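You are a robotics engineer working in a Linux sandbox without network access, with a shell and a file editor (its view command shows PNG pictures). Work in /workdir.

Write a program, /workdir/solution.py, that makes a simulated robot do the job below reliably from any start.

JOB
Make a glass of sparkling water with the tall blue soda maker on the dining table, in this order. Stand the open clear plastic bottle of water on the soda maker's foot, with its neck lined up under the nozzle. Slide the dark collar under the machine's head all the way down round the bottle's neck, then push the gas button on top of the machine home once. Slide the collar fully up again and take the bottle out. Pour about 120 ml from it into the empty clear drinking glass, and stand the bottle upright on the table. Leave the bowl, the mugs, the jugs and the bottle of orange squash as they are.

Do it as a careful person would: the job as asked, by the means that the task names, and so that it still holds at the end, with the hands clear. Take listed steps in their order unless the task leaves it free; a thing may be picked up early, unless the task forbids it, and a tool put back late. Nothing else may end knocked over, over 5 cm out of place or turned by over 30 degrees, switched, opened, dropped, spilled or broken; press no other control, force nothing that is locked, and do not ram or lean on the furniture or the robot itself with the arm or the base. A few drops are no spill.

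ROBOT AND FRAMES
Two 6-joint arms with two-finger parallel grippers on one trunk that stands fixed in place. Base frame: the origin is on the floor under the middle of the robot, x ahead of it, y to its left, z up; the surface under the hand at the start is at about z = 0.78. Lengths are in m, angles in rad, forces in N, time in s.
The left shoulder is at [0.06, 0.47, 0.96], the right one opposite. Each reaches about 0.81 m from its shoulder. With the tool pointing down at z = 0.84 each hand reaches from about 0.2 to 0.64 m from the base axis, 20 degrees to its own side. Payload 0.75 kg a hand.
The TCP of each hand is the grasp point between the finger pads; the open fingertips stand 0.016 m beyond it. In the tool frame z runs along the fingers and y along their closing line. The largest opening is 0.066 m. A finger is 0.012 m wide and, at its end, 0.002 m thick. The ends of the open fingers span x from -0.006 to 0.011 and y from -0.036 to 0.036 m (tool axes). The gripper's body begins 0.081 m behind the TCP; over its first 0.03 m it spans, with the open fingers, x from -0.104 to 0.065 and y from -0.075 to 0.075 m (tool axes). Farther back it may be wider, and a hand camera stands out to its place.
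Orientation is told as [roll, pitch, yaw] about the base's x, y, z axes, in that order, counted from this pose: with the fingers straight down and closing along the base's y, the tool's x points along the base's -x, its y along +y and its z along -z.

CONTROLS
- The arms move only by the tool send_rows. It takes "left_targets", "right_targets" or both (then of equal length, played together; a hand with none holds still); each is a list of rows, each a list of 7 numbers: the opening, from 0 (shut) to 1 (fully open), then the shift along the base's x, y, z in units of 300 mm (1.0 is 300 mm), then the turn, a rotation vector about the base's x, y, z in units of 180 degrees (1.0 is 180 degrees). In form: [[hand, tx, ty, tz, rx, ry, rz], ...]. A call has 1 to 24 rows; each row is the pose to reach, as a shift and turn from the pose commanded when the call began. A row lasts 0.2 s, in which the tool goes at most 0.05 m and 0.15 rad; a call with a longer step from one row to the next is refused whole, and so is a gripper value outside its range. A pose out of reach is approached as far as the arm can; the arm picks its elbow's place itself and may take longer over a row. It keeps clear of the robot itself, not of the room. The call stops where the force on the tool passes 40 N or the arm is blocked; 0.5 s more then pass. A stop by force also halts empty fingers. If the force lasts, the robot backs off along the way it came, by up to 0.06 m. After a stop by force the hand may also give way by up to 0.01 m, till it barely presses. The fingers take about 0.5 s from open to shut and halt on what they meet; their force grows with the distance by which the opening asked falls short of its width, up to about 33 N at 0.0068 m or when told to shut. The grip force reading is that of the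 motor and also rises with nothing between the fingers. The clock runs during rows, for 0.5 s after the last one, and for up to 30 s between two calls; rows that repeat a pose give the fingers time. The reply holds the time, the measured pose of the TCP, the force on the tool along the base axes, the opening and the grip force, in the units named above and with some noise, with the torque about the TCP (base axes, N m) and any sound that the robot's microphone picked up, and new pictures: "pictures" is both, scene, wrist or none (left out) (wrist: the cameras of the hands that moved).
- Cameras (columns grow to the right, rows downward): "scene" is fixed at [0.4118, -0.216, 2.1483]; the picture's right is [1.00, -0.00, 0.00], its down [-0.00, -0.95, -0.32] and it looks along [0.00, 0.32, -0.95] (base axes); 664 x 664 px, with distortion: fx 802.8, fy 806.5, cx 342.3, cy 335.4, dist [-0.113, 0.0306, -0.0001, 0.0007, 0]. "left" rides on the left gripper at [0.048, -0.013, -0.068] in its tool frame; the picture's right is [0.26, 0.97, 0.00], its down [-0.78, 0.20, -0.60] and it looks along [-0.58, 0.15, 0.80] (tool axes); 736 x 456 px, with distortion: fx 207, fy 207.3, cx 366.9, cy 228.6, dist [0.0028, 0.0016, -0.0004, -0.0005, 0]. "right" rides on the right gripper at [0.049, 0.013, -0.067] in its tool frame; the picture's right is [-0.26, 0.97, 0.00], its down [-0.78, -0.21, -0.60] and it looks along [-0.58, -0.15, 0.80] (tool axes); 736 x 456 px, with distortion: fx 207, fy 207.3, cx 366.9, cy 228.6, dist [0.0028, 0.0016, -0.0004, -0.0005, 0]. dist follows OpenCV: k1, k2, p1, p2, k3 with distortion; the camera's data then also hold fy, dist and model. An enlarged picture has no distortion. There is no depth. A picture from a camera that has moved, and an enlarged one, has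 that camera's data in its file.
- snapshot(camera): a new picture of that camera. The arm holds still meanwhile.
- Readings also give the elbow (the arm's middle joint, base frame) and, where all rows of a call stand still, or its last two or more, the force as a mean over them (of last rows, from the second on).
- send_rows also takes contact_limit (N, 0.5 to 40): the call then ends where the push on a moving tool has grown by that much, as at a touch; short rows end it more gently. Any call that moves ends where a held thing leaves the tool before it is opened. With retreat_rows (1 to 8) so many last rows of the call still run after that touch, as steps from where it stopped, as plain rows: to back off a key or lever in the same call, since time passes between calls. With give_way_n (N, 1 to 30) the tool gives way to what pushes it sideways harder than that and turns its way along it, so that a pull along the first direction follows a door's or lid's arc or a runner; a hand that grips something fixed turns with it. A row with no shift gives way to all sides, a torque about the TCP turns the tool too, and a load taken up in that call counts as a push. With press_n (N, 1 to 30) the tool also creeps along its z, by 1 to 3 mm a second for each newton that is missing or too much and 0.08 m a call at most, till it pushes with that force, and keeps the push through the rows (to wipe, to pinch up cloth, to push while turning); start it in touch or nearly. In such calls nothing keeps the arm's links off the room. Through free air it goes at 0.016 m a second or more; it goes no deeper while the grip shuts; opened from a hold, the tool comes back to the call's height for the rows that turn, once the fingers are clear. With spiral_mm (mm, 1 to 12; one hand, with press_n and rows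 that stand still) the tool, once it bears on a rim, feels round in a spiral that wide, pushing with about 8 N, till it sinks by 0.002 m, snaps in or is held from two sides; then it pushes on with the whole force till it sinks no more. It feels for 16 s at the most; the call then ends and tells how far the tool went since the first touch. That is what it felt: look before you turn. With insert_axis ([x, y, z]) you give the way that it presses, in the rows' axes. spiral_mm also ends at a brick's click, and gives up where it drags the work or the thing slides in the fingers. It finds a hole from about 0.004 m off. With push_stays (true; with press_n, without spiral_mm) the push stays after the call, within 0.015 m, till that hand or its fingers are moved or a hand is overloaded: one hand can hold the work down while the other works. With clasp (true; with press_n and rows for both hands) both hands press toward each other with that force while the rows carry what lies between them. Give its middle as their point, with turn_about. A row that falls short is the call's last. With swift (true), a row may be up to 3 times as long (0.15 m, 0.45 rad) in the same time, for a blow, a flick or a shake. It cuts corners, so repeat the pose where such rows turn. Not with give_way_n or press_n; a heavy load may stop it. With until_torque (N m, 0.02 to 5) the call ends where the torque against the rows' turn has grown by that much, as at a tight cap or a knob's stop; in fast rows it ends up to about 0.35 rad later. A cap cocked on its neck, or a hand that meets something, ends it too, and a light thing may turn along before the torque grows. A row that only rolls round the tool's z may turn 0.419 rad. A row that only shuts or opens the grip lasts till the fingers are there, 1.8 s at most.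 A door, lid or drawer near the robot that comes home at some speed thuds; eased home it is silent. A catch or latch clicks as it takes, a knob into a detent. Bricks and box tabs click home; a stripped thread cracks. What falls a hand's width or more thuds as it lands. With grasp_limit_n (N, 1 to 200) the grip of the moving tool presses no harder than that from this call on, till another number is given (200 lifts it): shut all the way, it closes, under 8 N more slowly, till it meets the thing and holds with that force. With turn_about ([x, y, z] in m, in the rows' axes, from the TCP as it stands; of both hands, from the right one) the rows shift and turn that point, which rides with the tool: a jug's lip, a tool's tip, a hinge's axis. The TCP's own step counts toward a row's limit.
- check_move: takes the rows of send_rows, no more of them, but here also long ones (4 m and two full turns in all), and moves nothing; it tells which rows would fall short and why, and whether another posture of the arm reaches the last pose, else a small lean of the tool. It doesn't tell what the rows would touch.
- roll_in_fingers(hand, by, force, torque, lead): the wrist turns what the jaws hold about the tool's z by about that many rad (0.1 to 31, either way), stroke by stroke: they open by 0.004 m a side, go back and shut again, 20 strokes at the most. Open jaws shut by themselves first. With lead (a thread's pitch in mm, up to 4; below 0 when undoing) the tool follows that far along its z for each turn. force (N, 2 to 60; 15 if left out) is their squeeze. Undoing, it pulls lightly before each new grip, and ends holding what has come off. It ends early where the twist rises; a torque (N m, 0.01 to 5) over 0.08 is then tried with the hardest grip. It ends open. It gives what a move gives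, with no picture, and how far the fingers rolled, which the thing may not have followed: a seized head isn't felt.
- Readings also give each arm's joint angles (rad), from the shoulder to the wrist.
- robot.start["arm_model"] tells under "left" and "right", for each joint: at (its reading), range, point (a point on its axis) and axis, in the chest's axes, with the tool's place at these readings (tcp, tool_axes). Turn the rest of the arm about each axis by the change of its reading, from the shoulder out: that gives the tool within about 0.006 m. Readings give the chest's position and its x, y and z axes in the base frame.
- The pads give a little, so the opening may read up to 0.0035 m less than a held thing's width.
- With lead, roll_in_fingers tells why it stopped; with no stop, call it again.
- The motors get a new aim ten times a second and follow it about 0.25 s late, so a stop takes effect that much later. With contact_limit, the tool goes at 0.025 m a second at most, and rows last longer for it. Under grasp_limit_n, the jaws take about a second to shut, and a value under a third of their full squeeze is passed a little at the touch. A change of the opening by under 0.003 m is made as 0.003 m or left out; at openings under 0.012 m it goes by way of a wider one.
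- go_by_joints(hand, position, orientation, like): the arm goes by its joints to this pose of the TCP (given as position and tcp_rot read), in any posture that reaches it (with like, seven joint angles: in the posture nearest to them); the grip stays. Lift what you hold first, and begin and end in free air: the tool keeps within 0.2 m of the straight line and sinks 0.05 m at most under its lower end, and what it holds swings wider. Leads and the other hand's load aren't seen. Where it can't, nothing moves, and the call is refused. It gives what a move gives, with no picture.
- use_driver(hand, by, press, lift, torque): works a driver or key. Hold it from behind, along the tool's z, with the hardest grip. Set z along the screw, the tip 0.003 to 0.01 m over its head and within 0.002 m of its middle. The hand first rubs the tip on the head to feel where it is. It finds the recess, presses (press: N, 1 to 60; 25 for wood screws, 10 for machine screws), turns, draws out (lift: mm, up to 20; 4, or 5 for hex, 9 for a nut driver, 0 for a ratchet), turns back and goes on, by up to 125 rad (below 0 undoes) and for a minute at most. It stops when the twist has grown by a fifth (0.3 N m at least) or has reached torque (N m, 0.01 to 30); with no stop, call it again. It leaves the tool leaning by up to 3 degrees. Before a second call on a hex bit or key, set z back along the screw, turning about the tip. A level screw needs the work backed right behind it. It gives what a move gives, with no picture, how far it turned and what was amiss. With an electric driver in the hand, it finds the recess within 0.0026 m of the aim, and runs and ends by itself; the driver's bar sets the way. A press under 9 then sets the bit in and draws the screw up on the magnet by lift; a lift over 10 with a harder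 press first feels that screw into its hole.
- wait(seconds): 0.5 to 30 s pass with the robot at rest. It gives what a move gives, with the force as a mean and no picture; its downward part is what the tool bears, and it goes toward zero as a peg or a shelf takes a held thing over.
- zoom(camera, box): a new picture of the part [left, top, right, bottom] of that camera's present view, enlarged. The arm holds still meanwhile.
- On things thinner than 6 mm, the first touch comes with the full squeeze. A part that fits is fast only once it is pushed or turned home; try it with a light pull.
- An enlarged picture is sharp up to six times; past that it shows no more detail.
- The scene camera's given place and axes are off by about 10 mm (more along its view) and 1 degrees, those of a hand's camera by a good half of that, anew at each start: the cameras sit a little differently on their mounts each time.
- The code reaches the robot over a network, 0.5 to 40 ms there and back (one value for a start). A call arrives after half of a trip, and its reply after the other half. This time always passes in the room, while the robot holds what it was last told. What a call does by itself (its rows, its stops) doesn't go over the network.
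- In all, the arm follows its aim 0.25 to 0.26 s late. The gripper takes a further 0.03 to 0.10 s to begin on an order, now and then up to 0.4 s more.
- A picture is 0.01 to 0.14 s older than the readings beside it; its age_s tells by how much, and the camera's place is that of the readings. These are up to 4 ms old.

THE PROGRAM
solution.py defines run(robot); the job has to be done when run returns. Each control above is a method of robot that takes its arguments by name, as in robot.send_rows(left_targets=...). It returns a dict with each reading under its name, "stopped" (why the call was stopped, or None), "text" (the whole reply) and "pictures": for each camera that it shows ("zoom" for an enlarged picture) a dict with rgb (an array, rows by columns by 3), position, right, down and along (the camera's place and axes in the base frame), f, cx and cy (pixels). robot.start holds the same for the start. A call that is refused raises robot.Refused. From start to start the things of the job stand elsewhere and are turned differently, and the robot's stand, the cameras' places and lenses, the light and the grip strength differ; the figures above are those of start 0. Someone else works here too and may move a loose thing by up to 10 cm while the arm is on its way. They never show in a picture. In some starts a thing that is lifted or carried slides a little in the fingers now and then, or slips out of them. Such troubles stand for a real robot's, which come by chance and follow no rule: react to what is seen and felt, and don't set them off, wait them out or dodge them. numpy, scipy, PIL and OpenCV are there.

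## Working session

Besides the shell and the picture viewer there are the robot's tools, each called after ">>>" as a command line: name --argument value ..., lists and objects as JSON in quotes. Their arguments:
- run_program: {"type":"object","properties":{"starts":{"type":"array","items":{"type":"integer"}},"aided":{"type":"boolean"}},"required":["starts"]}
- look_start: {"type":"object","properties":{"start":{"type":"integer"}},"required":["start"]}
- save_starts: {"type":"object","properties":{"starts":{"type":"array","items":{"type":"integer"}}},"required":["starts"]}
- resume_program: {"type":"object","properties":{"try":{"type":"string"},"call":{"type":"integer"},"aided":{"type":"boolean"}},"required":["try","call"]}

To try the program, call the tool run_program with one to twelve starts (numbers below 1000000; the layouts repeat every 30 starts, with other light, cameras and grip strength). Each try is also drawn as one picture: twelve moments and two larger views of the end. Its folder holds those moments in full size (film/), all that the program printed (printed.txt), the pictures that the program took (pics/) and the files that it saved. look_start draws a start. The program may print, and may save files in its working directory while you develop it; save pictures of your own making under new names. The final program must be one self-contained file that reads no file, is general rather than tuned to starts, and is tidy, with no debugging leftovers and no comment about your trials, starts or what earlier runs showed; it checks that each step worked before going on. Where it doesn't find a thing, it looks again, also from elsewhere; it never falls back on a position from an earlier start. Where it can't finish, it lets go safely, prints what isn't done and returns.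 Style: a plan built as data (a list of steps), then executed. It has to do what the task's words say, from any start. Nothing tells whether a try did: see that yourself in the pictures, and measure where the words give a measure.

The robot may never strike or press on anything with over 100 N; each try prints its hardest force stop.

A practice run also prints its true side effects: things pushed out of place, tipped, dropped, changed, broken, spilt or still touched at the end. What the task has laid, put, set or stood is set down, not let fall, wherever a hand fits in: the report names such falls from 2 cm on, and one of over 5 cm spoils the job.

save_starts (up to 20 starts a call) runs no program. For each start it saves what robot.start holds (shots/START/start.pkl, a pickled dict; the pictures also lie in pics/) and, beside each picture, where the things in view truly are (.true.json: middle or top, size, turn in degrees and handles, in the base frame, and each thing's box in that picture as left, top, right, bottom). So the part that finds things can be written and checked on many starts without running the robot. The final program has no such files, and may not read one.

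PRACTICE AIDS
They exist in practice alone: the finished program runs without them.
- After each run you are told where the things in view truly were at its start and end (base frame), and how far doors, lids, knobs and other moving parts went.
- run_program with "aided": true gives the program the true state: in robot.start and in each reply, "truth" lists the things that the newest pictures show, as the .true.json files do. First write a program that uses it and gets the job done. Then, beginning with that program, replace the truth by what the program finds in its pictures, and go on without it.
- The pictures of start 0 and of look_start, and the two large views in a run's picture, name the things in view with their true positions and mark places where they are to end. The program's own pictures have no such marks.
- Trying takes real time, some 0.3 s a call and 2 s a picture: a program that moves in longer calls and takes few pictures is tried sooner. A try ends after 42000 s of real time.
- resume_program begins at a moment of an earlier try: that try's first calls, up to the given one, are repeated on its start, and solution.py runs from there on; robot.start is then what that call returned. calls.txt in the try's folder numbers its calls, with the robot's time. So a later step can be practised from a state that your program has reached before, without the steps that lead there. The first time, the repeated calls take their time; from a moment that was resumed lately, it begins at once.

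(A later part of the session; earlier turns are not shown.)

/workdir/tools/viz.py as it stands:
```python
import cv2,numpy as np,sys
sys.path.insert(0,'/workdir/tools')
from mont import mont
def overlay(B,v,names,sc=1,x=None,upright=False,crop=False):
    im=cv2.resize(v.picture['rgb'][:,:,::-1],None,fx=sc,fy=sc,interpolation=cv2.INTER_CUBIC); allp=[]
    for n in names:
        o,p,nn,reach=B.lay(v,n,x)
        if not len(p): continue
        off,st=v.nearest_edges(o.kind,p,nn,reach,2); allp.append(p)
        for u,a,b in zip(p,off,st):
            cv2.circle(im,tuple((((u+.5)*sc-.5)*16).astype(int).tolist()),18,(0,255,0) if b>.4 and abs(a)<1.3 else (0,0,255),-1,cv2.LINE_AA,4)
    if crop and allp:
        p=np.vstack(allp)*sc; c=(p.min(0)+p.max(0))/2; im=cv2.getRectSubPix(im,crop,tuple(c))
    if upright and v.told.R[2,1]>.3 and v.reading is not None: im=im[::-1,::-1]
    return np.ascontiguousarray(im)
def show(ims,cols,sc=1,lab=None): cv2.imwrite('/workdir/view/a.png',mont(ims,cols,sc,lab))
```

```bash
cd /workdir; cat parts/a_geom.py parts/b_vision.py
```

```text
"""Makes a glass of sparkling water with the soda maker, using the left arm.

Models of the fingers, the soda maker, the bottle and the glass are fitted to
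edges in the pictures. One Kalman filter holds their places together with the
errors of the cameras and of the arm's readings. PLAN, at the end, lists the
steps. Lengths are in m, angles in rad, volumes in ml.
"""
from collections import namedtuple

import cv2
import numpy as np
from scipy.spatial import ConvexHull
from scipy.spatial.transform import Rotation

UP = np.array([0.0, 0.0, 1.0])
TABLE = 0.78
FINGERS_DOWN = np.diag([-1.0, 1.0, -1.0])
deg = np.radians

# The soda maker: origin on the table under the nozzle, x towards its back.
Box = namedtuple("Box", "low high round")
FOOT = Box((-0.08, -0.065, 0.0), (0.15, 0.065, 0.015), 0.004)
COLUMN = Box((0.0643, -0.0532, 0.01), (0.1463, 0.0532, 0.40), 0.0264)
HEAD = Box((-0.0402, -0.0503, 0.353), (0.1457, 0.0503, 0.452), 0.018)
TAB = Box((-0.064, -0.0175, 0.339), (-0.027, 0.0175, 0.344), 0.002)
COLLAR_RADIUS, COLLAR_FOOT, COLLAR_TRAVEL = 0.0295, 0.328, 0.095
NOZZLE_RADIUS, NOZZLE_TIP = 0.003, 0.2565
BUTTON, BUTTON_RADIUS = np.array([0.02, 0.0, 0.459]), 0.0178
DISPLAY_HALF_WIDTH, DISPLAY_LOW, DISPLAY_HIGH = 0.0253, 0.3975, 0.414

# Turned shapes, as (radius, height) from the base up. The bottle's origin is
# the point in its neck that the fingers close on.
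NECK = 0.218
BOTTLE = ((0.039, -NECK), (0.039, 0.150 - NECK), (0.0187, 0.204 - NECK), (0.0183, 0.228 - NECK))
BOTTLE_RING = (0.039, 0.150 - NECK)
GLASS = ((0.0285, 0.0), (0.035, 0.095))

# Edges of a finger in tool axes (y counted outwards from its pad), each with
# the side on which the air lies.
FINGER_EDGES = (
    ((0.0001, -0.0002, 0.0157), (-0.0178, 0.0046, -0.035), (0, -1, 0)),
    ((0.0001, -0.0002, 0.0157), (0.0075, -0.0001, 0.0159), (0, -1, 0)),
    ((0.00996, 0.0022, 0.015), (0.01545, 0.0137, -0.012), (1, 0, 0)),
)
FINGER_HULL = ConvexHull([(-0.001, -0.001, 0.017), (0.009, -0.001, 0.017), (0.011, 0.003, 0.016),
                          (0.022, 0.034, -0.035), (-0.036, 0.005, -0.085), (-0.036, 0.045, -0.085),
                          (0.026, 0.005, -0.085), (0.027, 0.045, -0.085)]).equations
RAIL = Box((-0.03, -0.1, -0.1), (0.0, 0.1, -0.052), 0.0)


class Failed(Exception):
    """A step could not be done."""


# ---------------------------------------------------------------- geometry

def turn(vector):
    return cv2.Rodrigues(np.asarray(vector, float))[0]


def turn_between(a, b):
    """Rotation vector, in base axes, that takes orientation a to b."""
    return Rotation.from_matrix(b @ a.T).as_rotvec()


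def unit(v):
    return v / (np.linalg.norm(v, axis=-1, keepdims=True) + 1e-12)


def squared_up(axes):
    u, _, vt = np.linalg.svd(np.array(axes, float).T)
    return u @ vt


def direction(heading):
    return np.array([np.cos(heading), np.sin(heading), 0.0])


def heading_of(v):
    return np.arctan2(v[1], v[0])


def attitude(heading, pitch=0.0, roll=0.0):
    """Tool axes for fingers along a heading, pitched down from level.

    With no roll the camera is underneath and the fingers close sideways.
    """
    return (turn(heading * UP) @ turn([0, pitch - np.pi / 2, 0])
            @ FINGERS_DOWN @ turn(roll * UP))


class Pose(namedtuple("Pose", "p R")):
    """A place and axes."""

    def __matmul__(self, other):
        return Pose(self.p + self.R @ other.p, self.R @ other.R)

    def inverse(self):
        return Pose(-self.R.T @ self.p, self.R.T)

    def place(self, points):
        return np.asarray(points) @ self.R.T + self.p

    def nudged(self, twist):
        return Pose(self.p + twist[:3], turn(twist[3:]) @ self.R)

    def shifted(self, shift):
        return Pose(self.p + shift, self.R)

    def twist_to(self, other):
        return np.r_[other.p - self.p, turn_between(self.R, other.R)]


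def standing(x, y, height=0.0, yaw=0.0):
    return Pose(np.array([x, y, TABLE + height]), turn(yaw * UP))


def tool_reading(reply):
    axes = Rotation.from_euler("xyz", reply["left_tcp_rot"]).as_matrix()
    return Pose(np.array(reply["left_position"], float), axes @ FINGERS_DOWN)


class Linkage:
    """Kinematics of the left arm, over its six moving joints."""

    def __init__(self, start):
        model = start["arm_model"]["left"]
        chest = Pose(np.array(start["chest position"]), squared_up(start["chest axes"]))
        self.moving = np.flatnonzero(np.ptp(model["range"], axis=1) > 0)
        self.rest = np.array(model["at"])[self.moving]
        self.limits = np.array(model["range"])[self.moving]
        self.points = chest.place(model["point"])[self.moving]
        self.axes = unit(np.array(model["axis"])[self.moving]) @ chest.R.T
        self.tool = chest @ Pose(np.array(model["tcp"]), squared_up(model["tool_axes"]))
        self.shoulder = self.points[1]

    def joints(self, reply):
        return np.array(reply["left_joint angles"])[self.moving]

    def forward(self, q):
        """The tool's pose and its Jacobian."""
        link, points, axes = Pose(np.zeros(3), np.eye(3)), [], []
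        for point, axis, angle in zip(self.points, self.axes, q - self.rest):
            points.append(link.place(point))
            axes.append(link.R @ axis)
            swing = turn(axis * angle)
            link = link @ Pose(point - swing @ point, swing)
        tool = link @ self.tool
        return tool, np.vstack([np.cross(axes, tool.p - points).T, np.transpose(axes)])

    def solve(self, goal, q, in_plane=False):
        """Joint angles near q for a pose, and how far they miss it.

        In plane, the forearm is not rolled and the tool's heading is left free.
        """
        weight = np.array([1, 1, 1, 0.3, 0.3, 0 if in_plane else 0.3])
        used = np.array([1, 1, 1, 0 if in_plane else 1, 1, 1])
        for _ in range(80):
            tool, jacobian = self.forward(q)
            if in_plane:
                veer = heading_of(tool.R[:, 2]) - heading_of(goal.R[:, 2])
                goal = Pose(goal.p, turn(veer * UP) @ goal.R)
            miss, jacobian = tool.twist_to(goal) * weight, jacobian * weight[:, None] * used
            if np.linalg.norm(miss) < 1e-4:
                break
            step = jacobian.T @ np.linalg.solve(jacobian @ jacobian.T + 2e-4 * np.eye(6), miss)
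            q = np.clip(q + step / max(1.0, np.abs(step).max() / 0.3), *self.limits.T)
        return q, np.linalg.norm(miss)

    def heading_to(self, point):
        return heading_of(point - self.shoulder)


# ---------------------------------------------------------------- outlines

class Outline(namedtuple("Outline", "points along outward kind")):
    """Points on the edges that a thing shows, and what kind of edge each is."""

    def only(self, keep):
        return Outline(*(part[keep] for part in self))


def joined(outlines):
    return Outline(*map(np.concatenate, zip(*outlines)))


def line(a, b, outward, kind, spacing):
    a, b = np.asarray(a, float), np.asarray(b, float)
    n = max(2, int(np.linalg.norm(b - a) / spacing))
    points = a + np.outer((np.arange(n) + 0.5) / n, b - a)
    return Outline(points, np.tile(unit(b - a), (n, 1)),
                   np.tile(np.asarray(outward, float), (n, 1)), np.full(n, kind))


def circle(radius, height, kind, lean=0.0, count=48):
    angles = np.arange(count) * 2 * np.pi / count
    radial = np.c_[np.cos(angles), np.sin(angles), np.zeros(count)]
    return Outline(radius * radial + height * UP, np.cross(UP, radial),
                   radial + lean * UP, np.full(count, kind))


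def box_outline(box, eye, kind, spacing):
    low, high = np.add(box.low, box.round), np.subtract(box.high, box.round)
    edges = []
    for a, b, c in ((0, 1, 2), (1, 2, 0), (2, 0, 1)):
        for side_b, side_c in ((-1, -1), (-1, 1), (1, -1), (1, 1)):
            start = low.copy()
            start[b], start[c] = (high if side_b > 0 else low)[b], (high if side_c > 0 else low)[c]
            end = start.copy()
            end[a] = high[a]
            sight = (eye - start)[[b, c]]
            spread = np.arccos(min(1.0, box.round / np.linalg.norm(sight)))
            for angle in heading_of(sight) + spread * np.array([-1, 1]):
                normal = np.zeros(3)
                normal[b], normal[c] = np.cos(angle), np.sin(angle)
                if normal[b] * side_b >= 0 and normal[c] * side_c >= 0:
                    bulge = box.round * normal
                    edges.append(line(start + bulge, end + bulge, normal, kind, spacing))
    return joined(edges)


def flank_outline(profile, eye, kind, spacing):
    """The straight side edges of a turned shape."""
    edges = [circle(0, 0, kind).only(slice(0))]
    for (r0, z0), (r1, z1) in zip(profile, profile[1:]):
        reach = (r0 + (r1 - r0) / (z1 - z0) * (eye[2] - z0)) / np.hypot(eye[0], eye[1])
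        if abs(reach) < 1:
            for side in (-1, 1):
                radial = direction(heading_of(eye) + side * np.arccos(reach))
                edges.append(line(r0 * radial + z0 * UP, r1 * radial + z1 * UP, radial, kind, spacing))
    return joined(edges)


def turned_outline(profile, eye, kind, spacing):
    """Side edges, and the arcs where a face seen meets a face turned away."""
    edges = [flank_outline(profile, eye, kind, spacing)]
    corners = np.array([(0, profile[0][1]), *profile, (0, profile[-1][1])])
    runs = unit(np.diff(corners, axis=0))
    for (radius, height), below, above in zip(profile, runs, runs[1:]):
        if below[0] * above[1] - below[1] * above[0] > 0:
            lean = -(below[0] + above[0]) / (below[1] + above[1])
            arc = circle(radius, height, kind, lean, int(2 * np.pi * radius / spacing))
            sight = eye - arc.points
            out, up = (sight[:, :2] * arc.outward[:, :2]).sum(1), sight[:, 2]
            edges.append(arc.only((out * below[1] - up * below[0]) * (out * above[1] - up * above[0]) < 0))
    return joined(edges)


def crosses(planes, points, eye, reach=1.0):
    """Whether the sight lines meet a convex body, up to reach times the points' distance."""
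    start, rate = planes[:, :3] @ eye + planes[:, 3], (points - eye) @ planes[:, :3].T + 1e-12
    enter = np.where(rate < 0, -start / rate, 0).max(1)
    leave = np.where(rate > 0, -start / rate, reach).min(1)
    return np.maximum(enter, 0) < np.minimum(leave, reach)


def box_planes(box):
    margin = 0.25 * box.round
    return np.r_[np.c_[-np.eye(3), np.add(box.low, margin)], np.c_[np.eye(3), np.subtract(margin, box.high)]]


def behind_fingers(points, eye, opening):
    """Whether the gripper hides these points; all is given in tool axes."""
    pad = np.array([0, opening / 2, 0])
    hidden = [crosses(FINGER_HULL, points * mirror - pad, eye * mirror - pad) for mirror in ((1, 1, 1), (1, -1, 1))]
    return np.any(hidden, axis=0) | crosses(box_planes(RAIL), points, eye)


def machine_outline(eye):
    body, edges = (FOOT, COLUMN, HEAD), []
    for box in body:
        edge = box_outline(box, eye, "blue", 0.006)
        covered = [crosses(box_planes(other), edge.points, eye, 9.0) for other in body if other is not box]
        edges.append(edge.only(~np.any(covered, axis=0)))
    if eye[2] > BUTTON[2] + 0.05:
        rim = circle(BUTTON_RADIUS, 0.0, "pale", count=24)
        rim = rim._replace(points=rim.points + BUTTON)
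        edges.append(rim.only(rim.outward @ (eye - BUTTON) < 0))
    if (HEAD.low[0] - eye[0]) > 0.3 * np.linalg.norm(eye - (HEAD.low[0], 0, DISPLAY_LOW)):
        x, y = HEAD.low[0], DISPLAY_HALF_WIDTH
        for side, z in ((-1, DISPLAY_LOW), (1, DISPLAY_HIGH)):
            edges.append(line((x, -y, z), (x, y, z), side * UP, "pale", 0.005))
            edges.append(line((x, side * y, DISPLAY_LOW), (x, side * y, DISPLAY_HIGH), (0, side, 0), "pale", 0.005))
    return joined(edges)


def collar_outline(eye):
    nozzle = ((NOZZLE_RADIUS, NOZZLE_TIP), (NOZZLE_RADIUS, COLLAR_FOOT - 0.02))
    tab = box_outline(TAB, eye, "dark", 0.002)
    return joined([tab.only(tab.points[:, 0] < -COLLAR_RADIUS - 0.003),
                   flank_outline(nozzle, eye, "any", 0.005)])


def bottle_outline(eye):
    return joined([turned_outline(BOTTLE, eye, "clear", 0.004), circle(*BOTTLE_RING, "ring")])


def glass_outline(eye):
    rim = circle(GLASS[-1][0] - 0.001, GLASS[-1][1], "rim")
    return joined([turned_outline(GLASS, eye, "faint", 0.004), rim.only(rim.outward @ eye > 0)])


def fingers_outline(opening):
    edges = []
    for side in (-1, 1):
        mirror, pad = np.array([1, side, 1]), np.array([0, side * opening / 2, 0])
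        edges += [line(mirror * a + pad, mirror * b + pad, mirror * air, "dark", 0.002)
                  for a, b, air in FINGER_EDGES]
    return joined(edges)


OUTLINES = {"machine": machine_outline, "collar": collar_outline,
            "bottle": bottle_outline, "glass": glass_outline}


# ---------------------------------------------------------------- pictures

def blueness(rgb):
    return np.clip((rgb[..., 2] - rgb[..., 0]) / (rgb[..., 2] + rgb[..., 0] + 20), -0.1, 0.2)


def edge_strength(kind, inner, middle, outer):
    """How much three colours across a place look like an edge; 1 is plain."""
    if kind in ("blue", "pale", "any"):
        contrast = np.linalg.norm(inner - outer, axis=-1) / 25
        bluer = (blueness(inner) - blueness(outer)) / 0.05
        return contrast * np.clip({"blue": bluer, "pale": -bluer, "any": 1}[kind], -1, 1)
    if kind == "dark":
        inner, outer = inner.mean(-1), outer.mean(-1)
        return (outer - inner) / 25 * np.clip((170 - inner) / 30, 0, 1) * np.clip((outer - 30) / 30, 0, 1)
    inner, middle, outer = inner[..., 0], middle[..., 0], outer[..., 0]
    if kind in ("ring", "rim"):
        inner, outer = middle, np.minimum(inner, outer)
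    plain = {"clear": 0.10, "faint": 0.04, "ring": 0.12, "rim": 0.04}[kind]
    return 2 * (outer - inner) / (outer + inner + 30) / plain


class View:
    """A picture, with the arm's readings if the hand's camera took it."""

    def __init__(self, picture, reading=None):
        self.picture, self.reading = picture, reading
        self.told = Pose(np.array(picture["position"], float),
                         squared_up([picture["right"], picture["down"], picture["along"]]))
        self.rgb = np.asarray(picture["rgb"], np.float32)
        self.size = np.array(self.rgb.shape[1::-1])
        self.blurred = {}

    def project(self, seen):
        """Pixels of points that are given in the camera's axes."""
        pic = self.picture
        depth = np.maximum(seen[..., 2], 1e-3)
        x, y = seen[..., 0] / depth, seen[..., 1] / depth
        if "dist" in pic:
            k1, k2, p1, p2, k3 = pic["dist"]
            r2 = np.minimum(x * x + y * y, 1.5 * ((self.size / 2 / pic["f"]) ** 2).sum())
            bulge = 1 + r2 * (k1 + r2 * (k2 + r2 * k3))
            x, y = (x * bulge + 2 * p1 * x * y + p2 * (r2 + 2 * x * x),
                    y * bulge + 2 * p2 * x * y + p1 * (r2 + 2 * y * y))
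        return np.stack([pic["cx"] + pic["f"] * x, pic["cy"] + pic.get("fy", pic["f"]) * y], -1)

    def shows(self, pixels):
        return np.all((pixels > 2) & (pixels < self.size - 3), axis=-1)

    def colours(self, pixels, blur=0.6):
        if blur not in self.blurred:
            self.blurred[blur] = cv2.GaussianBlur(self.rgb, (0, 0), blur)
        grid = np.clip(pixels, -9, 9999).astype(np.float32)
        return cv2.remap(self.blurred[blur], grid, None, cv2.INTER_LINEAR, borderMode=cv2.BORDER_REPLICATE)

    def lay(self, outline, relative):
        """The part of an outline in view, its pixels, outward normals and line widths."""
        seen = relative.place(outline.points)
        keep = (seen[:, 2] > 0.015) & self.shows(self.project(seen))
        keep &= (outline.kind != "ring") | (seen[:, 2] < 0.0015 * self.picture["f"])
        outline, seen = outline.only(keep), seen[keep]
        pixels = self.project(seen)
        run = self.project(seen + 1e-4 * outline.along @ relative.R.T) - pixels
        away = self.project(seen + 1e-4 * outline.outward @ relative.R.T) - pixels
        normals = unit(run[:, ::-1] * (1, -1))
        normals *= np.where((normals * away).sum(1) < 0, -1, 1)[:, None]
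        thin = np.isin(outline.kind, ("ring", "rim"))
        reach = np.where(thin, 1.5 + 0.001 * self.picture["f"] / seen[:, 2], 1.0)
        return outline, pixels, normals, reach

    def strengths(self, kinds, pixels, normals, reach, blur=0.6):
        """Edge strengths for each outline point (rows) at its trial pixels (columns)."""
        tap = (normals * np.maximum(reach, 1.5 * blur)[:, None])[:, None]
        found = np.zeros(pixels.shape[:2])
        for kind in np.unique(kinds):
            rows = kinds == kind
            found[rows] = edge_strength(kind, *(self.colours(pixels[rows] + side * tap[rows], blur)
                                                for side in (-1, 0, 1)))
        return found * self.shows(pixels)

    def support(self, kinds, pixels, normals, reach, blur):
        """How well an outline is borne out at each trial place. Glass makes no strong edges."""
        found = self.strengths(kinds, pixels, normals, reach, blur)
        opaque = np.isin(kinds, ("faint", "rim"))[:, None] & (np.abs(found) > 7)
        return np.where(opaque, -0.5, np.clip(found, -0.5, 1)).mean(0)

    def nearest_edges(self, kinds, pixels, normals, reach, window):
        """Distance of each point's edge along its normal, and its strength."""
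        steps = np.arange(-window - 0.5, window + 0.6, 0.5)
        found = self.strengths(kinds, pixels[:, None] + normals[:, None] * steps[:, None], normals, reach)
        before, peak, after = found[:, :-2], found[:, 1:-1], found[:, 2:]
        steps = steps[1:-1]
        merit = np.clip(peak, 0, 1.5) * ((peak >= before) & (peak > after))
        best = np.arange(len(found)), (merit * np.exp(-0.7 * (steps / window) ** 2)).argmax(1)
        bend = np.minimum(before[best] - 2 * peak[best] + after[best], -1e-6)
        offset = steps[best[1]] + np.clip(0.25 * (before[best] - after[best]) / bend, -0.25, 0.25)
        return offset, np.minimum(merit[best], 1)


Reading = namedtuple("Reading", "tool joints rest opening")


# ---------------------------------------------------------------- the filter

class Belief:
    """Where everything is, as six corrections to each of a few frames."""

    FRAMES = ("scene", "mount", "joints", "machine", "collar", "bottle", "glass")

    def __init__(self, links):
        self.links = links
        self.slot = {name: np.arange(6) + 6 * i for i, name in enumerate(self.FRAMES)}
        self.x = np.zeros(6 * len(self.FRAMES))
        self.P = np.eye(len(self.x))
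        self.home, self.parent = {}, {}
        origin = Pose(np.zeros(3), np.eye(3))
        self.put("scene", origin, [0.012] * 3 + [0.015] * 3)
        self.put("mount", origin, [0.005] * 3 + [0.006] * 3)
        self.put("joints", origin, [0.03] * 6)
        self.put("collar", origin, [1e-4] * 6, "machine")

    def put(self, name, pose, doubt, parent=None):
        """Starts a frame afresh; its parent is the room, the hand or the machine."""
        slot = self.slot[name]
        self.home[name], self.parent[name] = pose, parent
        self.x[slot] = self.P[slot] = self.P[:, slot] = 0
        self.P[slot, slot] = np.square(doubt)

    def stand(self, name, pose, doubt):
        self.put(name, pose, [doubt, doubt, 3e-4, 1e-3, 1e-3, 0.1 if name == "machine" else 1e-3])

    def loosen(self, name, doubt):
        self.P[self.slot[name], self.slot[name]] += np.square(doubt)

    def pose(self, name, reading=None, x=None):
        x = self.x if x is None else x
        if name in ("hand", "fingers"):
            return self.links.forward(reading.joints + x[self.slot["joints"]])[0] @ reading.rest
        local = self.home[name].nudged(x[self.slot[name]])
        return self.pose(self.parent[name], reading, x) @ local if self.parent[name] else local

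    def camera(self, view, x=None):
        x = self.x if x is None else x
        if view.reading is None:
            return view.told.nudged(x[self.slot["scene"]])
        mount = (view.reading.tool.inverse() @ view.told).nudged(x[self.slot["mount"]])
        return self.pose("hand", view.reading, x) @ mount

    def relative(self, view, name, x=None):
        return self.camera(view, x).inverse() @ self.pose(name, view.reading, x)

    def lay(self, view, name, x=None):
        relative = self.relative(view, name, x)
        if name == "fingers":
            return view.lay(fingers_outline(view.reading.opening), relative)
        return view.lay(self.unhidden(view, OUTLINES[name](relative.inverse().p), relative), relative)

    def unhidden(self, view, outline, relative):
        if view.reading is None:
            return outline
        mount = self.pose("hand", view.reading).inverse() @ self.camera(view)
        return outline.only(~behind_fingers((mount @ relative).place(outline.points), mount.p, view.reading.opening))

    def slopes(self, view, name, points, x):
        """How the pixels of a thing's points move with each state."""
        frames = {"scene"} if view.reading is None else {"mount", "joints"}
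        frames |= {name, self.parent.get(name)}
        pixels = view.project(self.relative(view, name, x).place(points))
        slopes = np.zeros((len(points), 2, len(x)))
        for i in np.concatenate([self.slot[frame] for frame in frames & set(self.FRAMES)]):
            moved = x.copy()
            moved[i] += 1e-6
            slopes[..., i] = (view.project(self.relative(view, name, moved).place(points)) - pixels) / 1e-6
        return slopes

    def snap(self, view, name, x):
        """Tries the likeliest ways in which a thing may be off in the picture."""
        outline, pixels, normals, reach = self.lay(view, name, x)
        if len(pixels) < 12:
            return x
        root = np.linalg.cholesky(self.P)
        slopes = self.slopes(view, name, outline.points, x) @ root
        _, sizes, modes = np.linalg.svd(slopes.reshape(-1, len(x)), full_matrices=False)
        sizes, modes, step = sizes[:4] / np.sqrt(len(pixels)), modes[:4], 1.5
        while np.prod(2 * (3 * sizes / step).astype(int) + 1) > 15000:
            step *= 1.1
        counts = (3 * sizes / step).astype(int)
        trials = np.stack(np.meshgrid(*(np.arange(-n, n + 1) * step / size
                                        for n, size in zip(counts, sizes))), -1).reshape(-1, 4)
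        few = slice(None, None, 1 + len(pixels) // 120)
        moved = pixels[few, None] + np.swapaxes(slopes[few] @ modes.T @ trials.T, 1, 2)
        support = view.support(outline.kind[few], moved, normals[few], reach[few], round(0.6 * step))
        return x + root @ modes.T @ trials[(support - 0.004 * (trials ** 2).sum(1)).argmax()]

    def fit(self, view, names, x=None, windows=(7, 5, 3, 2, 2)):
        """Fits outlines to edges: the new states, their covariance, the share of each that fits."""
        x = self.x if x is None else x
        prior, shares = np.linalg.inv(self.P), {}
        for window in windows:
            rows, offsets, trust = [], [], []
            for name in names:
                outline, pixels, normals, reach = self.lay(view, name, x)
                offset, strength = view.nearest_edges(outline.kind, pixels, normals, reach, window)
                shares[name] = ((strength > 0.4) & (np.abs(offset) < 1.3)).sum() / max(len(pixels), 20)
                rows.append(np.einsum("nij,ni->nj", self.slopes(view, name, outline.points, x), normals))
                offsets.append(offset)
                trust.append(strength * (strength > 0.25))
            rows, offsets, trust = map(np.concatenate, (rows, offsets, trust))
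            step = np.zeros(len(x))
            for scale in window * np.array([1.0, 0.5, 0.3, 0.3]):
                weights = trust / (1 + ((offsets - rows @ step) / scale) ** 2) / 1.5 ** 2
                information = prior + rows.T @ (rows * weights[:, None])
                step = np.linalg.solve(information, rows.T @ (weights * offsets) + prior @ (self.x - x))
            x = x + step
        covariance = np.linalg.inv(information)
        return x, (covariance + covariance.T) / 2, shares

    def observe(self, view, name, needed):
        """Takes in what a picture tells of a thing, if enough of its outline is there."""
        fits = [self.fit(view, [name], x) for x in (self.x, self.snap(view, name, self.x))]
        x, covariance, shares = max(fits, key=lambda fit: fit[2][name])
        if shares[name] >= needed:
            self.x, self.P = x, covariance
        return shares[name]

    def sweep(self, view, name, low, high, height=0.0, yaw=0.0, step=0.002, blur=0.6):
        """Tries a thing all over a part of the table: (support, pose), best first."""
        camera, found = self.camera(view).inverse(), []
        tiles = np.ceil(np.subtract(high, low) / 0.06).astype(int)
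        size = np.subtract(high, low) / tiles
        shifts = np.stack(np.meshgrid(*(np.arange(-s / 2, s / 2, step) for s in size), [0.0]), -1).reshape(-1, 3)
        for tile in np.ndindex(*tiles):
            pose = standing(*(low + (np.array(tile) + 0.5) * size), height, yaw)
            relative = camera @ pose
            whole = OUTLINES[name](relative.inverse().p).only(slice(None, None, 2))
            outline, _, normals, reach = view.lay(self.unhidden(view, whole, relative), relative)
            if len(reach) >= 0.3 * len(whole.kind):
                pixels = view.project(relative.place(outline.points)[:, None] + shifts @ camera.R.T)
                support = view.support(outline.kind, pixels, normals, reach, blur)
                found.append((support.max(), pose.shifted(shifts[support.argmax()])))
        return sorted(found, key=lambda entry: -entry[0])
```

```bash
cd /workdir; cat parts/c_arm.py parts/dev_log.py parts/test1.py; cat tools/rp.py
```

```text
# ---------------------------------------------------------------- the arm

class Halted(Failed):
    """A move ended before its goal."""


class Arm:
    """Moves the left hand to true poses, allowing for friction and for the readings' errors.

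    A joint trails its aim by one lag when it turns up and by another when it
    turns down. Both are learnt on the way, and taken up before each move.
    """

    SAG = np.array([0, 0.021, 0.013, 0, 0.015, 0])  # per m of lever, under the bottle

    def __init__(self, robot, links, belief):
        self.robot, self.links, self.belief = robot, links, belief
        self.grip, self.reading = 1.0, None
        self.note(robot.start)
        tool = self.reading.tool
        plumb = turn(np.cross(tool.R[:, 2], -UP)) @ tool.R
        self.aim = links.solve(Pose(tool.p, plumb), self.reading.joints)[0]
        self.lag_up = np.array([0.003, -0.002, 0.001, 0.003, 0.003, 0.003])
        self.lag_down = np.array([-0.003, -0.02, -0.012, -0.003, -0.003, -0.003])

    def note(self, reply):
        tool, joints = tool_reading(reply), self.links.joints(reply)
        if self.reading is not None:
            moved = np.abs(joints - self.reading.joints).max()
            self.belief.loosen("joints", min(0.001 + 0.03 * moved, 0.015))
        rest = self.links.forward(joints)[0].inverse() @ tool
        self.reply, self.reading = reply, Reading(tool, joints, rest, reply["left_opening"])

    @property
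    def pose(self):
        return self.belief.pose("hand", self.reading)

    @property
    def joints(self):
        return self.reading.joints + self.belief.x[self.belief.slot["joints"]]

    def solve(self, goal, q, in_plane):
        q, miss = self.links.solve(goal @ self.reading.rest.inverse(), q, in_plane)
        if miss > 0.003:
            raise Failed("a place is out of reach")
        return q

    def play(self, aims, **options):
        """Sends one row for each set of joint angles."""
        for first in range(0, len(aims), 20):
            batch, origin = aims[first:first + 20], self.links.forward(self.aim)[0]
            twists = [origin.twist_to(self.links.forward(q)[0]) for q in batch]
            rows = [[self.grip, *map(float, np.r_[t[:3] / 0.3, t[3:] / np.pi])] for t in twists]
            self.note(self.robot.send_rows(left_targets=rows, **options))
            self.aim = batch[-1]
            if self.reply["stopped"] or "out of reach" in self.reply["text"]:
                self.aim = self.reading.joints
                raise Halted(self.reply["stopped"] or "a place is out of reach")

    def travel(self, path, pace, touching=False, **options):
        """Follows a path of true joint angles at up to pace per row, easing in and out."""
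        before = self.reading.joints
        path = np.array(path) + (before - self.joints)
        lag, aims = self.aim - before, [self.aim]
        spare = 0.08 * (self.lag_up - self.lag_down)
        for here, there in zip(path, path[1:]):
            lag = np.where(there - here > 0.0007, np.maximum(lag, self.lag_up - spare), lag)
            lag = np.where(there - here < -0.0007, np.minimum(lag, self.lag_down + spare), lag)
            aims += [here + lag, there + lag]
        self.play(self.paced(np.array(aims), pace), **options)
        if not touching:
            lag, moved, last = self.aim - self.reading.joints, self.reading.joints - before, path[-1] - path[-2]
            self.lag_up = np.where((moved > 0.004) & (last > 0), lag, self.lag_up)
            self.lag_down = np.where((moved < -0.004) & (last < 0), lag, self.lag_down)

    def paced(self, path, pace):
        poses = [self.links.forward(q)[0] for q in path]
        twists = np.array([a.twist_to(b) for a, b in zip(poses, poses[1:])])
        cost = np.maximum(np.linalg.norm(twists[:, :3], axis=1), np.linalg.norm(twists[:, 3:], axis=1) / 3.3)
        cost = np.r_[0, np.cumsum(cost + 1e-9)]
        steps = np.arange(int(cost[-1] / pace) + 2)
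        speeds = np.minimum(1, 0.5 * (1 + np.minimum(steps, steps[::-1])))
        marks = np.cumsum(speeds) / speeds.sum() * cost[-1]
        return np.column_stack([np.interp(marks, cost, joint) for joint in path.T])

    def bear(self, load):
        """Allows for taking the bottle up (1) or for being rid of it (-1)."""
        sag = load * self.SAG * self.links.forward(self.reading.joints)[1][2]
        self.lag_up, self.lag_down = self.lag_up + sag, self.lag_down + sag
        self.belief.loosen("joints", 0.01)

    def swing(self, q, pace=0.035):
        self.travel(np.linspace(self.joints, q, 30), pace)

    def move(self, goal, pace=0.025, in_plane=True, **options):
        """Goes straight to a pose."""
        start, path = self.pose, [self.joints]
        twist = start.twist_to(goal)
        count = 1 + int(max(np.linalg.norm(twist[:3]) / 0.02, np.linalg.norm(twist[3:]) / 0.08))
        for part in np.arange(1, count + 1) / count:
            path.append(self.solve(start.nudged(part * twist), path[-1], in_plane))
        self.travel(path, pace, **options)

    def settle(self, goal, within=0.001, in_plane=True, tries=5):
        """Takes out what sag and friction leave of the way to a pose."""
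        for _ in range(tries):
            miss = self.pose.twist_to(self.links.forward(self.solve(goal, self.joints, in_plane))[0] @ self.reading.rest)
            if np.linalg.norm(miss[:3]) < within and np.linalg.norm(miss[3:]) < 8 * within:
                break
            self.move(goal, 0.015, in_plane)

    def glide(self, goal, stride=0.025, in_plane=True):
        """Goes straight to a pose in short strides, each of which corrects the last."""
        start = self.pose
        twist = start.twist_to(goal)
        count = 1 + int(np.linalg.norm(twist[:3]) / stride)
        for part in np.arange(1, count + 1) / count:
            self.move(start.nudged(part * twist), 0.015, in_plane)

    def set_grip(self, grip, **options):
        self.grip = grip
        self.play([self.aim] * 4, **options)

    def wait(self, seconds):
        self.note(self.robot.wait(seconds=seconds))

    def level(self, point, pitch=0.0, roll=0.0):
        """The hand at a point, with the fingers pointing away from the shoulder."""
        return Pose(np.array(point, float), attitude(self.links.heading_to(point), pitch, roll))

    def short_of(self, pose, distance):
        return pose.shifted(-distance * direction(heading_of(pose.R[:, 2])))


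# ---- DEV
import pickle, copy, time
LOG = []
TRUTH = {}
STD = ('left_', 'right_', 'chest', 'clock', 'left joints', 'right joints')
class Spy:
    def __init__(s, robot):
        s._r = robot; s.start = robot.start; s.Refused = robot.Refused; s.n = 0; s.t = 0; s._truth(robot.start)
    def _truth(s, r):
        for t in r.get('truth', []) or []: TRUTH[t['name']] = dict(t, n=s.n)
    def __getattr__(s, k):
        f = getattr(s._r, k)
        def g(**kw):
            r = f(**kw); s.n += 1; s._truth(r); s.t = r.get('clock', s.t)
            if k in ('send_rows', 'wait', 'go_by_joints'):
                extra = [l for l in r['text'].split('\n') if l.strip() and not l.startswith(STD)]
                if extra or r['stopped']: print('   #', s.n, r['stopped'], extra)
                LOG.append(dict(k=k, n=s.n, kw=kw, r={a: b for a, b in r.items() if a not in ('pictures', 'text')}))
            return r
        return g
def packed(view):
    p = dict(view.picture); p['rgb'] = cv2.imencode('.png', np.ascontiguousarray(p['rgb']))[1]
    return p, view.reading and (tuple(view.reading.tool), view.reading.joints, tuple(view.reading.rest), view.reading.opening)
def state(b): return dict(x=b.x.copy(), P=b.P.copy(), home={k: tuple(v) for k, v in b.home.items()}, parent=dict(b.parent))
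def keep(job, view, tag):
    LOG.append(dict(k='view', n=job.robot.n, NECK=NECK, tag=tag, view=packed(view), state=state(job.belief), truth=copy.deepcopy(TRUTH)))
def mm(v): return np.round(np.asarray(v) * 1000, 1).tolist()
def dg(v): return np.round(np.degrees(v), 1).tolist()
def report(job, tag, goal=None):
    a = job.arm; r = a.reply; m = job.belief.pose('machine')
    o = f"{job.robot.n} t{job.robot.t:.0f} {tag}: hand {mm(m.inverse().place(a.pose.p))}"
    if goal is not None:
        t = goal.twist_to(a.pose); o += f" miss {mm(t[:3])} {dg(t[3:])}"
    print(o, 'lag', dg(a.aim - a.reading.joints), 'F', np.round(r.get('left_mean force', r['left_ft_force'])).tolist(), 'op', r['left_opening'], r['left_grasp_force'])
def versus(job):
    b = job.belief; m = b.pose('machine'); o = '     '
    seat = TRUTH.get("soda maker's seat")
    if seat:
        org = np.array(seat['top']) - [0, 0, .015]
        for n, tn, off in (('bottle', 'soda bottle', .114 - NECK), ('glass', 'juice glass', .0475)):
            if n in b.home and tn in TRUTH:
                p = m.inverse() @ b.pose(n, job.arm.reading); t = TRUTH[tn]
                o += f" {n} true {mm(t['centre'] - org)} tilt {t['tilt']}{'' if t['n'] == job.robot.n else ' (old)'} err {mm(p.place([0, 0, off]) - (t['centre'] - org))} est tilt {dg(np.arccos(p.R[2, 2]))};"
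        c = TRUTH.get('soda maker collar'); o += f" collar {c and c['now']} est {-b.pose('collar').p[2] + TABLE:.4f}; m {mm(m.p - org)[:2]} {dg(heading_of(m.R[:, 0]))}"
    print(o, 'dq', dg(b.x[b.slot['joints']]))
def save(robot):
    pickle.dump(dict(log=LOG, start={k: v for k, v in robot.start.items() if k != 'pictures'}), open('log.pkl', 'wb'))
    print('\n' * 1500)


class Job:
    def __init__(self, robot):
        self.robot = robot
        self.links = Linkage(robot.start); self.belief = Belief(self.links); self.arm = Arm(robot, self.links, self.belief)
    def hand_view(self):
        return View(self.robot.snapshot(camera='left')['pictures']['left'], self.arm.reading)
    def look(self, *names):
        if self.belief.parent.get('bottle') == 'hand': self.belief.loosen('bottle', [.001, .0003, .001, 0, .015, .015])
        v = self.hand_view(); keep(self, v, names)
        sh = {n: round(float(self.belief.observe(v, n, .3)), 2) for n in names}
        print('   look', self.robot.n, sh, ('held', mm(self.belief.x[self.belief.slot['bottle']][:3]), dg(self.belief.x[self.belief.slot['bottle']][4:])) if self.belief.parent.get('bottle') == 'hand' else ''); versus(self); return v
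    def shots(self, scene=False):
        if scene: self.robot.snapshot(camera='scene')

def body(job):
    robot, B, A = job.robot, job.belief, job.arm
    v = View(robot.start['pictures']['left'], A.reading); keep(job, v, ('fingers',)); print('fingers', B.observe(v, 'fingers', .3))
    v = View(robot.start['pictures']['scene']); keep(job, v, ('scene',))
    B.stand('machine', B.sweep(v, 'machine', (.42, -.3), (.8, .6), step=.01, blur=3)[0][1], .03); B.observe(v, 'machine', .3)
    m = B.pose('machine')
    B.stand('bottle', B.sweep(v, 'bottle', (.3, -.3), (m.p[0] + .02, .5), NECK)[0][1], .005); B.observe(v, 'bottle', .3)
    B.stand('glass', B.sweep(v, 'glass', (.3, .2), (m.p[0] - .02, .6))[0][1], .005); B.observe(v, 'glass', .3)
    versus(job)
    M = lambda *p: B.pose('machine').place(p)
    sh = job.links.shoulder
    def polar(h, r, z): return A.level(np.r_[(sh + r * direction(h))[:2], z])
    seed = lambda h: np.array([-h, -.3, 2.5, 0, -.7, 0])
    hm = job.links.heading_to(m.p)
    g = polar(hm, .36, 1.12); A.swing(A.solve(g, seed(hm), True)); report(job, 'up', g); job.look('machine')
    neck = lambda: A.level(B.pose('bottle').p)
    hb = job.links.heading_to(neck().p)
    A.swing(A.solve(polar(hb, .34, 1.12), seed(hb), True)); job.look('machine')
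    g = A.short_of(neck(), .16); A.move(g); A.settle(g, .003); report(job, 'off', g); B.loosen('bottle', [.003, .003, 0, 0, 0, 0]); job.look('machine', 'bottle')
    g = A.short_of(neck(), .07); A.move(g); report(job, 'near0', g); A.settle(g); report(job, 'near', g); job.look('machine', 'bottle')
    g = neck(); A.glide(g); report(job, 'at0', g); A.settle(g); report(job, 'at', g); job.look('machine', 'bottle')
    A.set_grip(0); report(job, 'shut', g); job.look('machine', 'bottle')
    B.put('bottle', A.pose.inverse() @ B.pose('bottle'), [.002, .002, .002, 1e-3, .02, .02], 'hand')
    A.bear(1); g = g.shifted(.035 * UP); A.move(g, .012); report(job, 'lift0', g); job.look('machine', 'bottle'); A.settle(g, .003); report(job, 'lift', g); job.look('machine', 'bottle')
    def carry(p):
        "hand pose that puts the bottle upright with its neck at p"
        held = A.pose.inverse() @ B.pose('bottle', A.reading)
        h = A.level(p); up = h.R @ held.R[:, 2]; R = turn(np.cross(up, UP)) @ h.R
        return Pose(p - R @ held.p, R)
    gate = lambda dist, z: carry(M(*(-dist * direction(deg(10)) + (NECK + z) * UP)))
    g = gate(.14, .035); A.move(g, .015); report(job, 'gate0', g); A.settle(g, .003); job.look('machine', 'bottle')
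    g = gate(.06, .03); A.glide(g); A.settle(g, .002); report(job, 'gate1', g); job.look('machine', 'bottle')
    g = gate(.045, .021); A.settle(g); report(job, 'gate2', g); job.look('machine', 'bottle')
    g = gate(0, .021); A.glide(g, .016); report(job, 'in0', g); A.settle(g); report(job, 'in', g); job.look('machine', 'bottle')
    g = gate(0, .017); A.move(g, .005); report(job, 'down', g); A.bear(-1)
    g = gate(0, .014); A.move(g, .005, touching=True); report(job, 'down', g)
    job.look('machine', 'bottle'); job.shots(True)
    A.set_grip(1); report(job, 'open', g); B.loosen('joints', .015)
    B.put('bottle', Pose((NECK + .015) * UP, np.eye(3)), [.004, .004, 3e-4, 1e-3, 1e-3, 1e-3], 'machine'); job.look('machine', 'bottle')
    g = A.short_of(A.level(M(0, 0, NECK + .015)), .06); A.glide(g); report(job, 'out', g); job.look('machine', 'bottle')
    g = A.short_of(g, .10); A.move(g); job.look('machine', 'bottle')
    tab = lambda s=0: A.level(M(-.062, 0, .3415 - s), 0, deg(90))
    g = A.short_of(tab(), .10); A.move(g); A.settle(g, .003); report(job, 'tab off', g); job.look('machine', 'collar')
    A.set_grip(.55)
    g = A.short_of(tab(), .04); A.move(g); A.settle(g); report(job, 'tab near', g); job.look('machine', 'collar')
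    g = tab(); A.glide(g, .015); A.settle(g); report(job, 'tab', g); job.look('machine', 'collar')
    A.set_grip(0); report(job, 'tab shut', g); job.look()
    def slide(a, b):
        for s in np.linspace(a, b, 6)[1:]:
            g = tab(s); A.move(g, .01, touching=True); report(job, 'slide', g)
        job.look()
    slide(0, .097); job.shots(True)
    A.set_grip(.55); report(job, 'tab open')
    g = A.short_of(tab(.095), .09); A.move(g); B.put('collar', Pose(-.095 * UP, np.eye(3)), [1e-4, 1e-4, .01, 1e-4, 1e-4, 1e-4], 'machine'); job.look('machine', 'collar', 'bottle')
    btn = lambda up: A.level(M(*BUTTON) + up * UP, deg(27))
    g = A.level(M(-.17, .08, .40)); A.move(g); job.look('machine'); A.set_grip(0)
    g = A.short_of(btn(.04), .14); A.swing(A.solve(g, A.joints, True)); A.settle(g, .003); report(job, 'btn off', g); job.look('machine')
    tip = lambda up: Pose(btn(up).p - btn(up).R @ [.0075, 0, .016], btn(up).R)
    g = tip(.025); A.move(g); A.settle(g, .002); report(job, 'btn over', g); job.look('machine')
    for up in (.015, .007, .001, -.004, -.006, -.007, -.008, -.008):
        g = tip(up); A.move(g, .006, touching=up < .005); report(job, 'press', g); done = 'click' in A.reply['text']; job.look(); print(TRUTH.get('soda maker gas button')['now'])
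        if done: break
    A.wait(1); job.look()
    job.shots(True)
    g = tip(.04); A.move(g); report(job, 'btn up', g); job.look()
    g = A.short_of(btn(.04), .14); A.move(g); job.look('machine')
    A.set_grip(.55)
    g = A.level(M(-.19, .08, .30)); A.swing(A.solve(g, np.r_[A.joints[:4], -.5, A.joints[5]], True)); job.look('machine')
    A.move(A.short_of(tab(.095), .1)); job.look('machine')
    g = A.short_of(tab(.095), .04); A.move(g); A.settle(g); job.look('machine', 'collar')
    g = tab(.095); A.glide(g, .015); A.settle(g); report(job, 'tab', g); A.set_grip(0); report(job, 'tab shut', g)
    slide(.095, -.001)
    A.set_grip(.55); g = A.short_of(tab(0), .10); A.move(g); B.put('collar', Pose(0 * UP, np.eye(3)), [1e-4, 1e-4, .01, 1e-4, 1e-4, 1e-4], 'machine'); job.look('machine', 'collar', 'bottle')
    g = A.short_of(neck(), .16); A.move(g); A.set_grip(1); job.look('machine', 'bottle')
    g = A.short_of(neck(), .07); A.move(g); A.settle(g); job.look('machine', 'bottle')
    g = neck(); A.glide(g); A.settle(g); report(job, 'at', g); job.look('machine', 'bottle')
    A.set_grip(0); report(job, 'shut', g)
    B.put('bottle', A.pose.inverse() @ B.pose('bottle'), [.002, .002, .002, 1e-3, .02, .02], 'hand')
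    A.bear(1); g = gate(0, .02); A.move(g, .005); report(job, 'lift', g); A.settle(g, .002); job.look('machine', 'bottle')
    g = gate(.05, .021); A.glide(g, .016); g = gate(.14, .035); A.glide(g); report(job, 'gate', g); job.look('machine', 'bottle')
    G = B.pose('glass').p; hd = job.links.heading_to(G)
    def pour(t):
        fwd = direction(hd); left = direction(hd + np.pi / 2); G = B.pose('glass').p
        held = A.pose.inverse() @ B.pose('bottle', A.reading)
        R = attitude(hd); R = turn(np.cross(R @ held.R[:, 2], UP)) @ R; R = turn(-t * fwd) @ R
        lip = G - left * (.008 + .095 * max(0, 1 - t / deg(60))) + UP * max(.13, .228 * np.cos(t) + .023 * np.sin(t) + .03)
        p = lip - turn(-t * fwd) @ (.016 * left + (.228 - NECK) * UP)
        return Pose(p - R @ held.p, R)
    g = pour(0); A.move(g, .015, False); report(job, 'pour0', g); job.look('machine', 'bottle')
    for t in (20, 40, 55, 65):
        g = pour(deg(t)); A.move(g, .015, False); report(job, f'tilt{t}', g); job.look('machine', 'bottle', 'glass')
    for t in (70, 74, 77, 79, 81, 82, 83, 84, 85, 86, 87):
        g = pour(deg(t)); A.move(g, .008, False); report(job, f'tilt{t}', g); job.look(); A.wait(2); job.look('bottle', 'glass'); print(TRUTH['juice glass'])
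    job.shots(True)
    for t in (70, 55, 40, 20, 0):
        g = pour(deg(t)); A.move(g, .02, False); report(job, f'tilt{t}', g); job.look('machine', 'bottle')

def run(robot):
    robot = Spy(robot)
    try: body(Job(robot))
    except Exception:
        import traceback; print(traceback.format_exc())
    save(robot)
"offline access to a run's logged views"
import sys,json,pickle,time,glob
sys.path.insert(0,'/workdir/tools')
exec(open('/workdir/parts/a_geom.py').read()+open('/workdir/parts/b_vision.py').read())
from viz import *
np.set_printoptions(linewidth=200,suppress=True)
def mm(v): return np.round(np.asarray(v)*1000,1).tolist()
def dg(v): return np.round(np.degrees(v),1).tolist()
class Run:
    def __init__(s,name):
        s.dir=glob.glob(f'/workdir/runs/{name}*')[0]; L=pickle.load(open(s.dir+'/log.pkl','rb')); s.log=L['log']; s.start=L['start']; s.K=Linkage(s.start)
        s.views=[l for l in s.log if l['k']=='view']
    def get(s,l):
        if isinstance(l,int): l=[v for v in s.views if v['n']==l][0]
        p,rd=l['view']; p=dict(p); p['rgb']=cv2.imdecode(p['rgb'],1)
        v=View(p,rd and Reading(Pose(*rd[0]),rd[1],Pose(*rd[2]),rd[3]))
        B=Belief(s.K); st=l['state']; B.x=st['x'].copy(); B.P=st['P'].copy(); B.home={k:Pose(*a) for k,a in st['home'].items()}; B.parent=dict(st['parent'])
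        return v,B,l
if __name__=='__main__':
    R=Run(sys.argv[1]); ims=[];lab=[]; sc=float(sys.argv[3])
    for n in sys.argv[4:]:
        v,B,l=R.get(int(n)); names=[t for t in l['tag'] if t in B.home]
        sh=[round(float(B.observe(v,t,.3)),2) for t in names]
        ims.append(overlay(B,v,names,sc,upright=True)); lab.append(f'{n} {sh}')
    show(ims,int(sys.argv[2]),1,lab)
```

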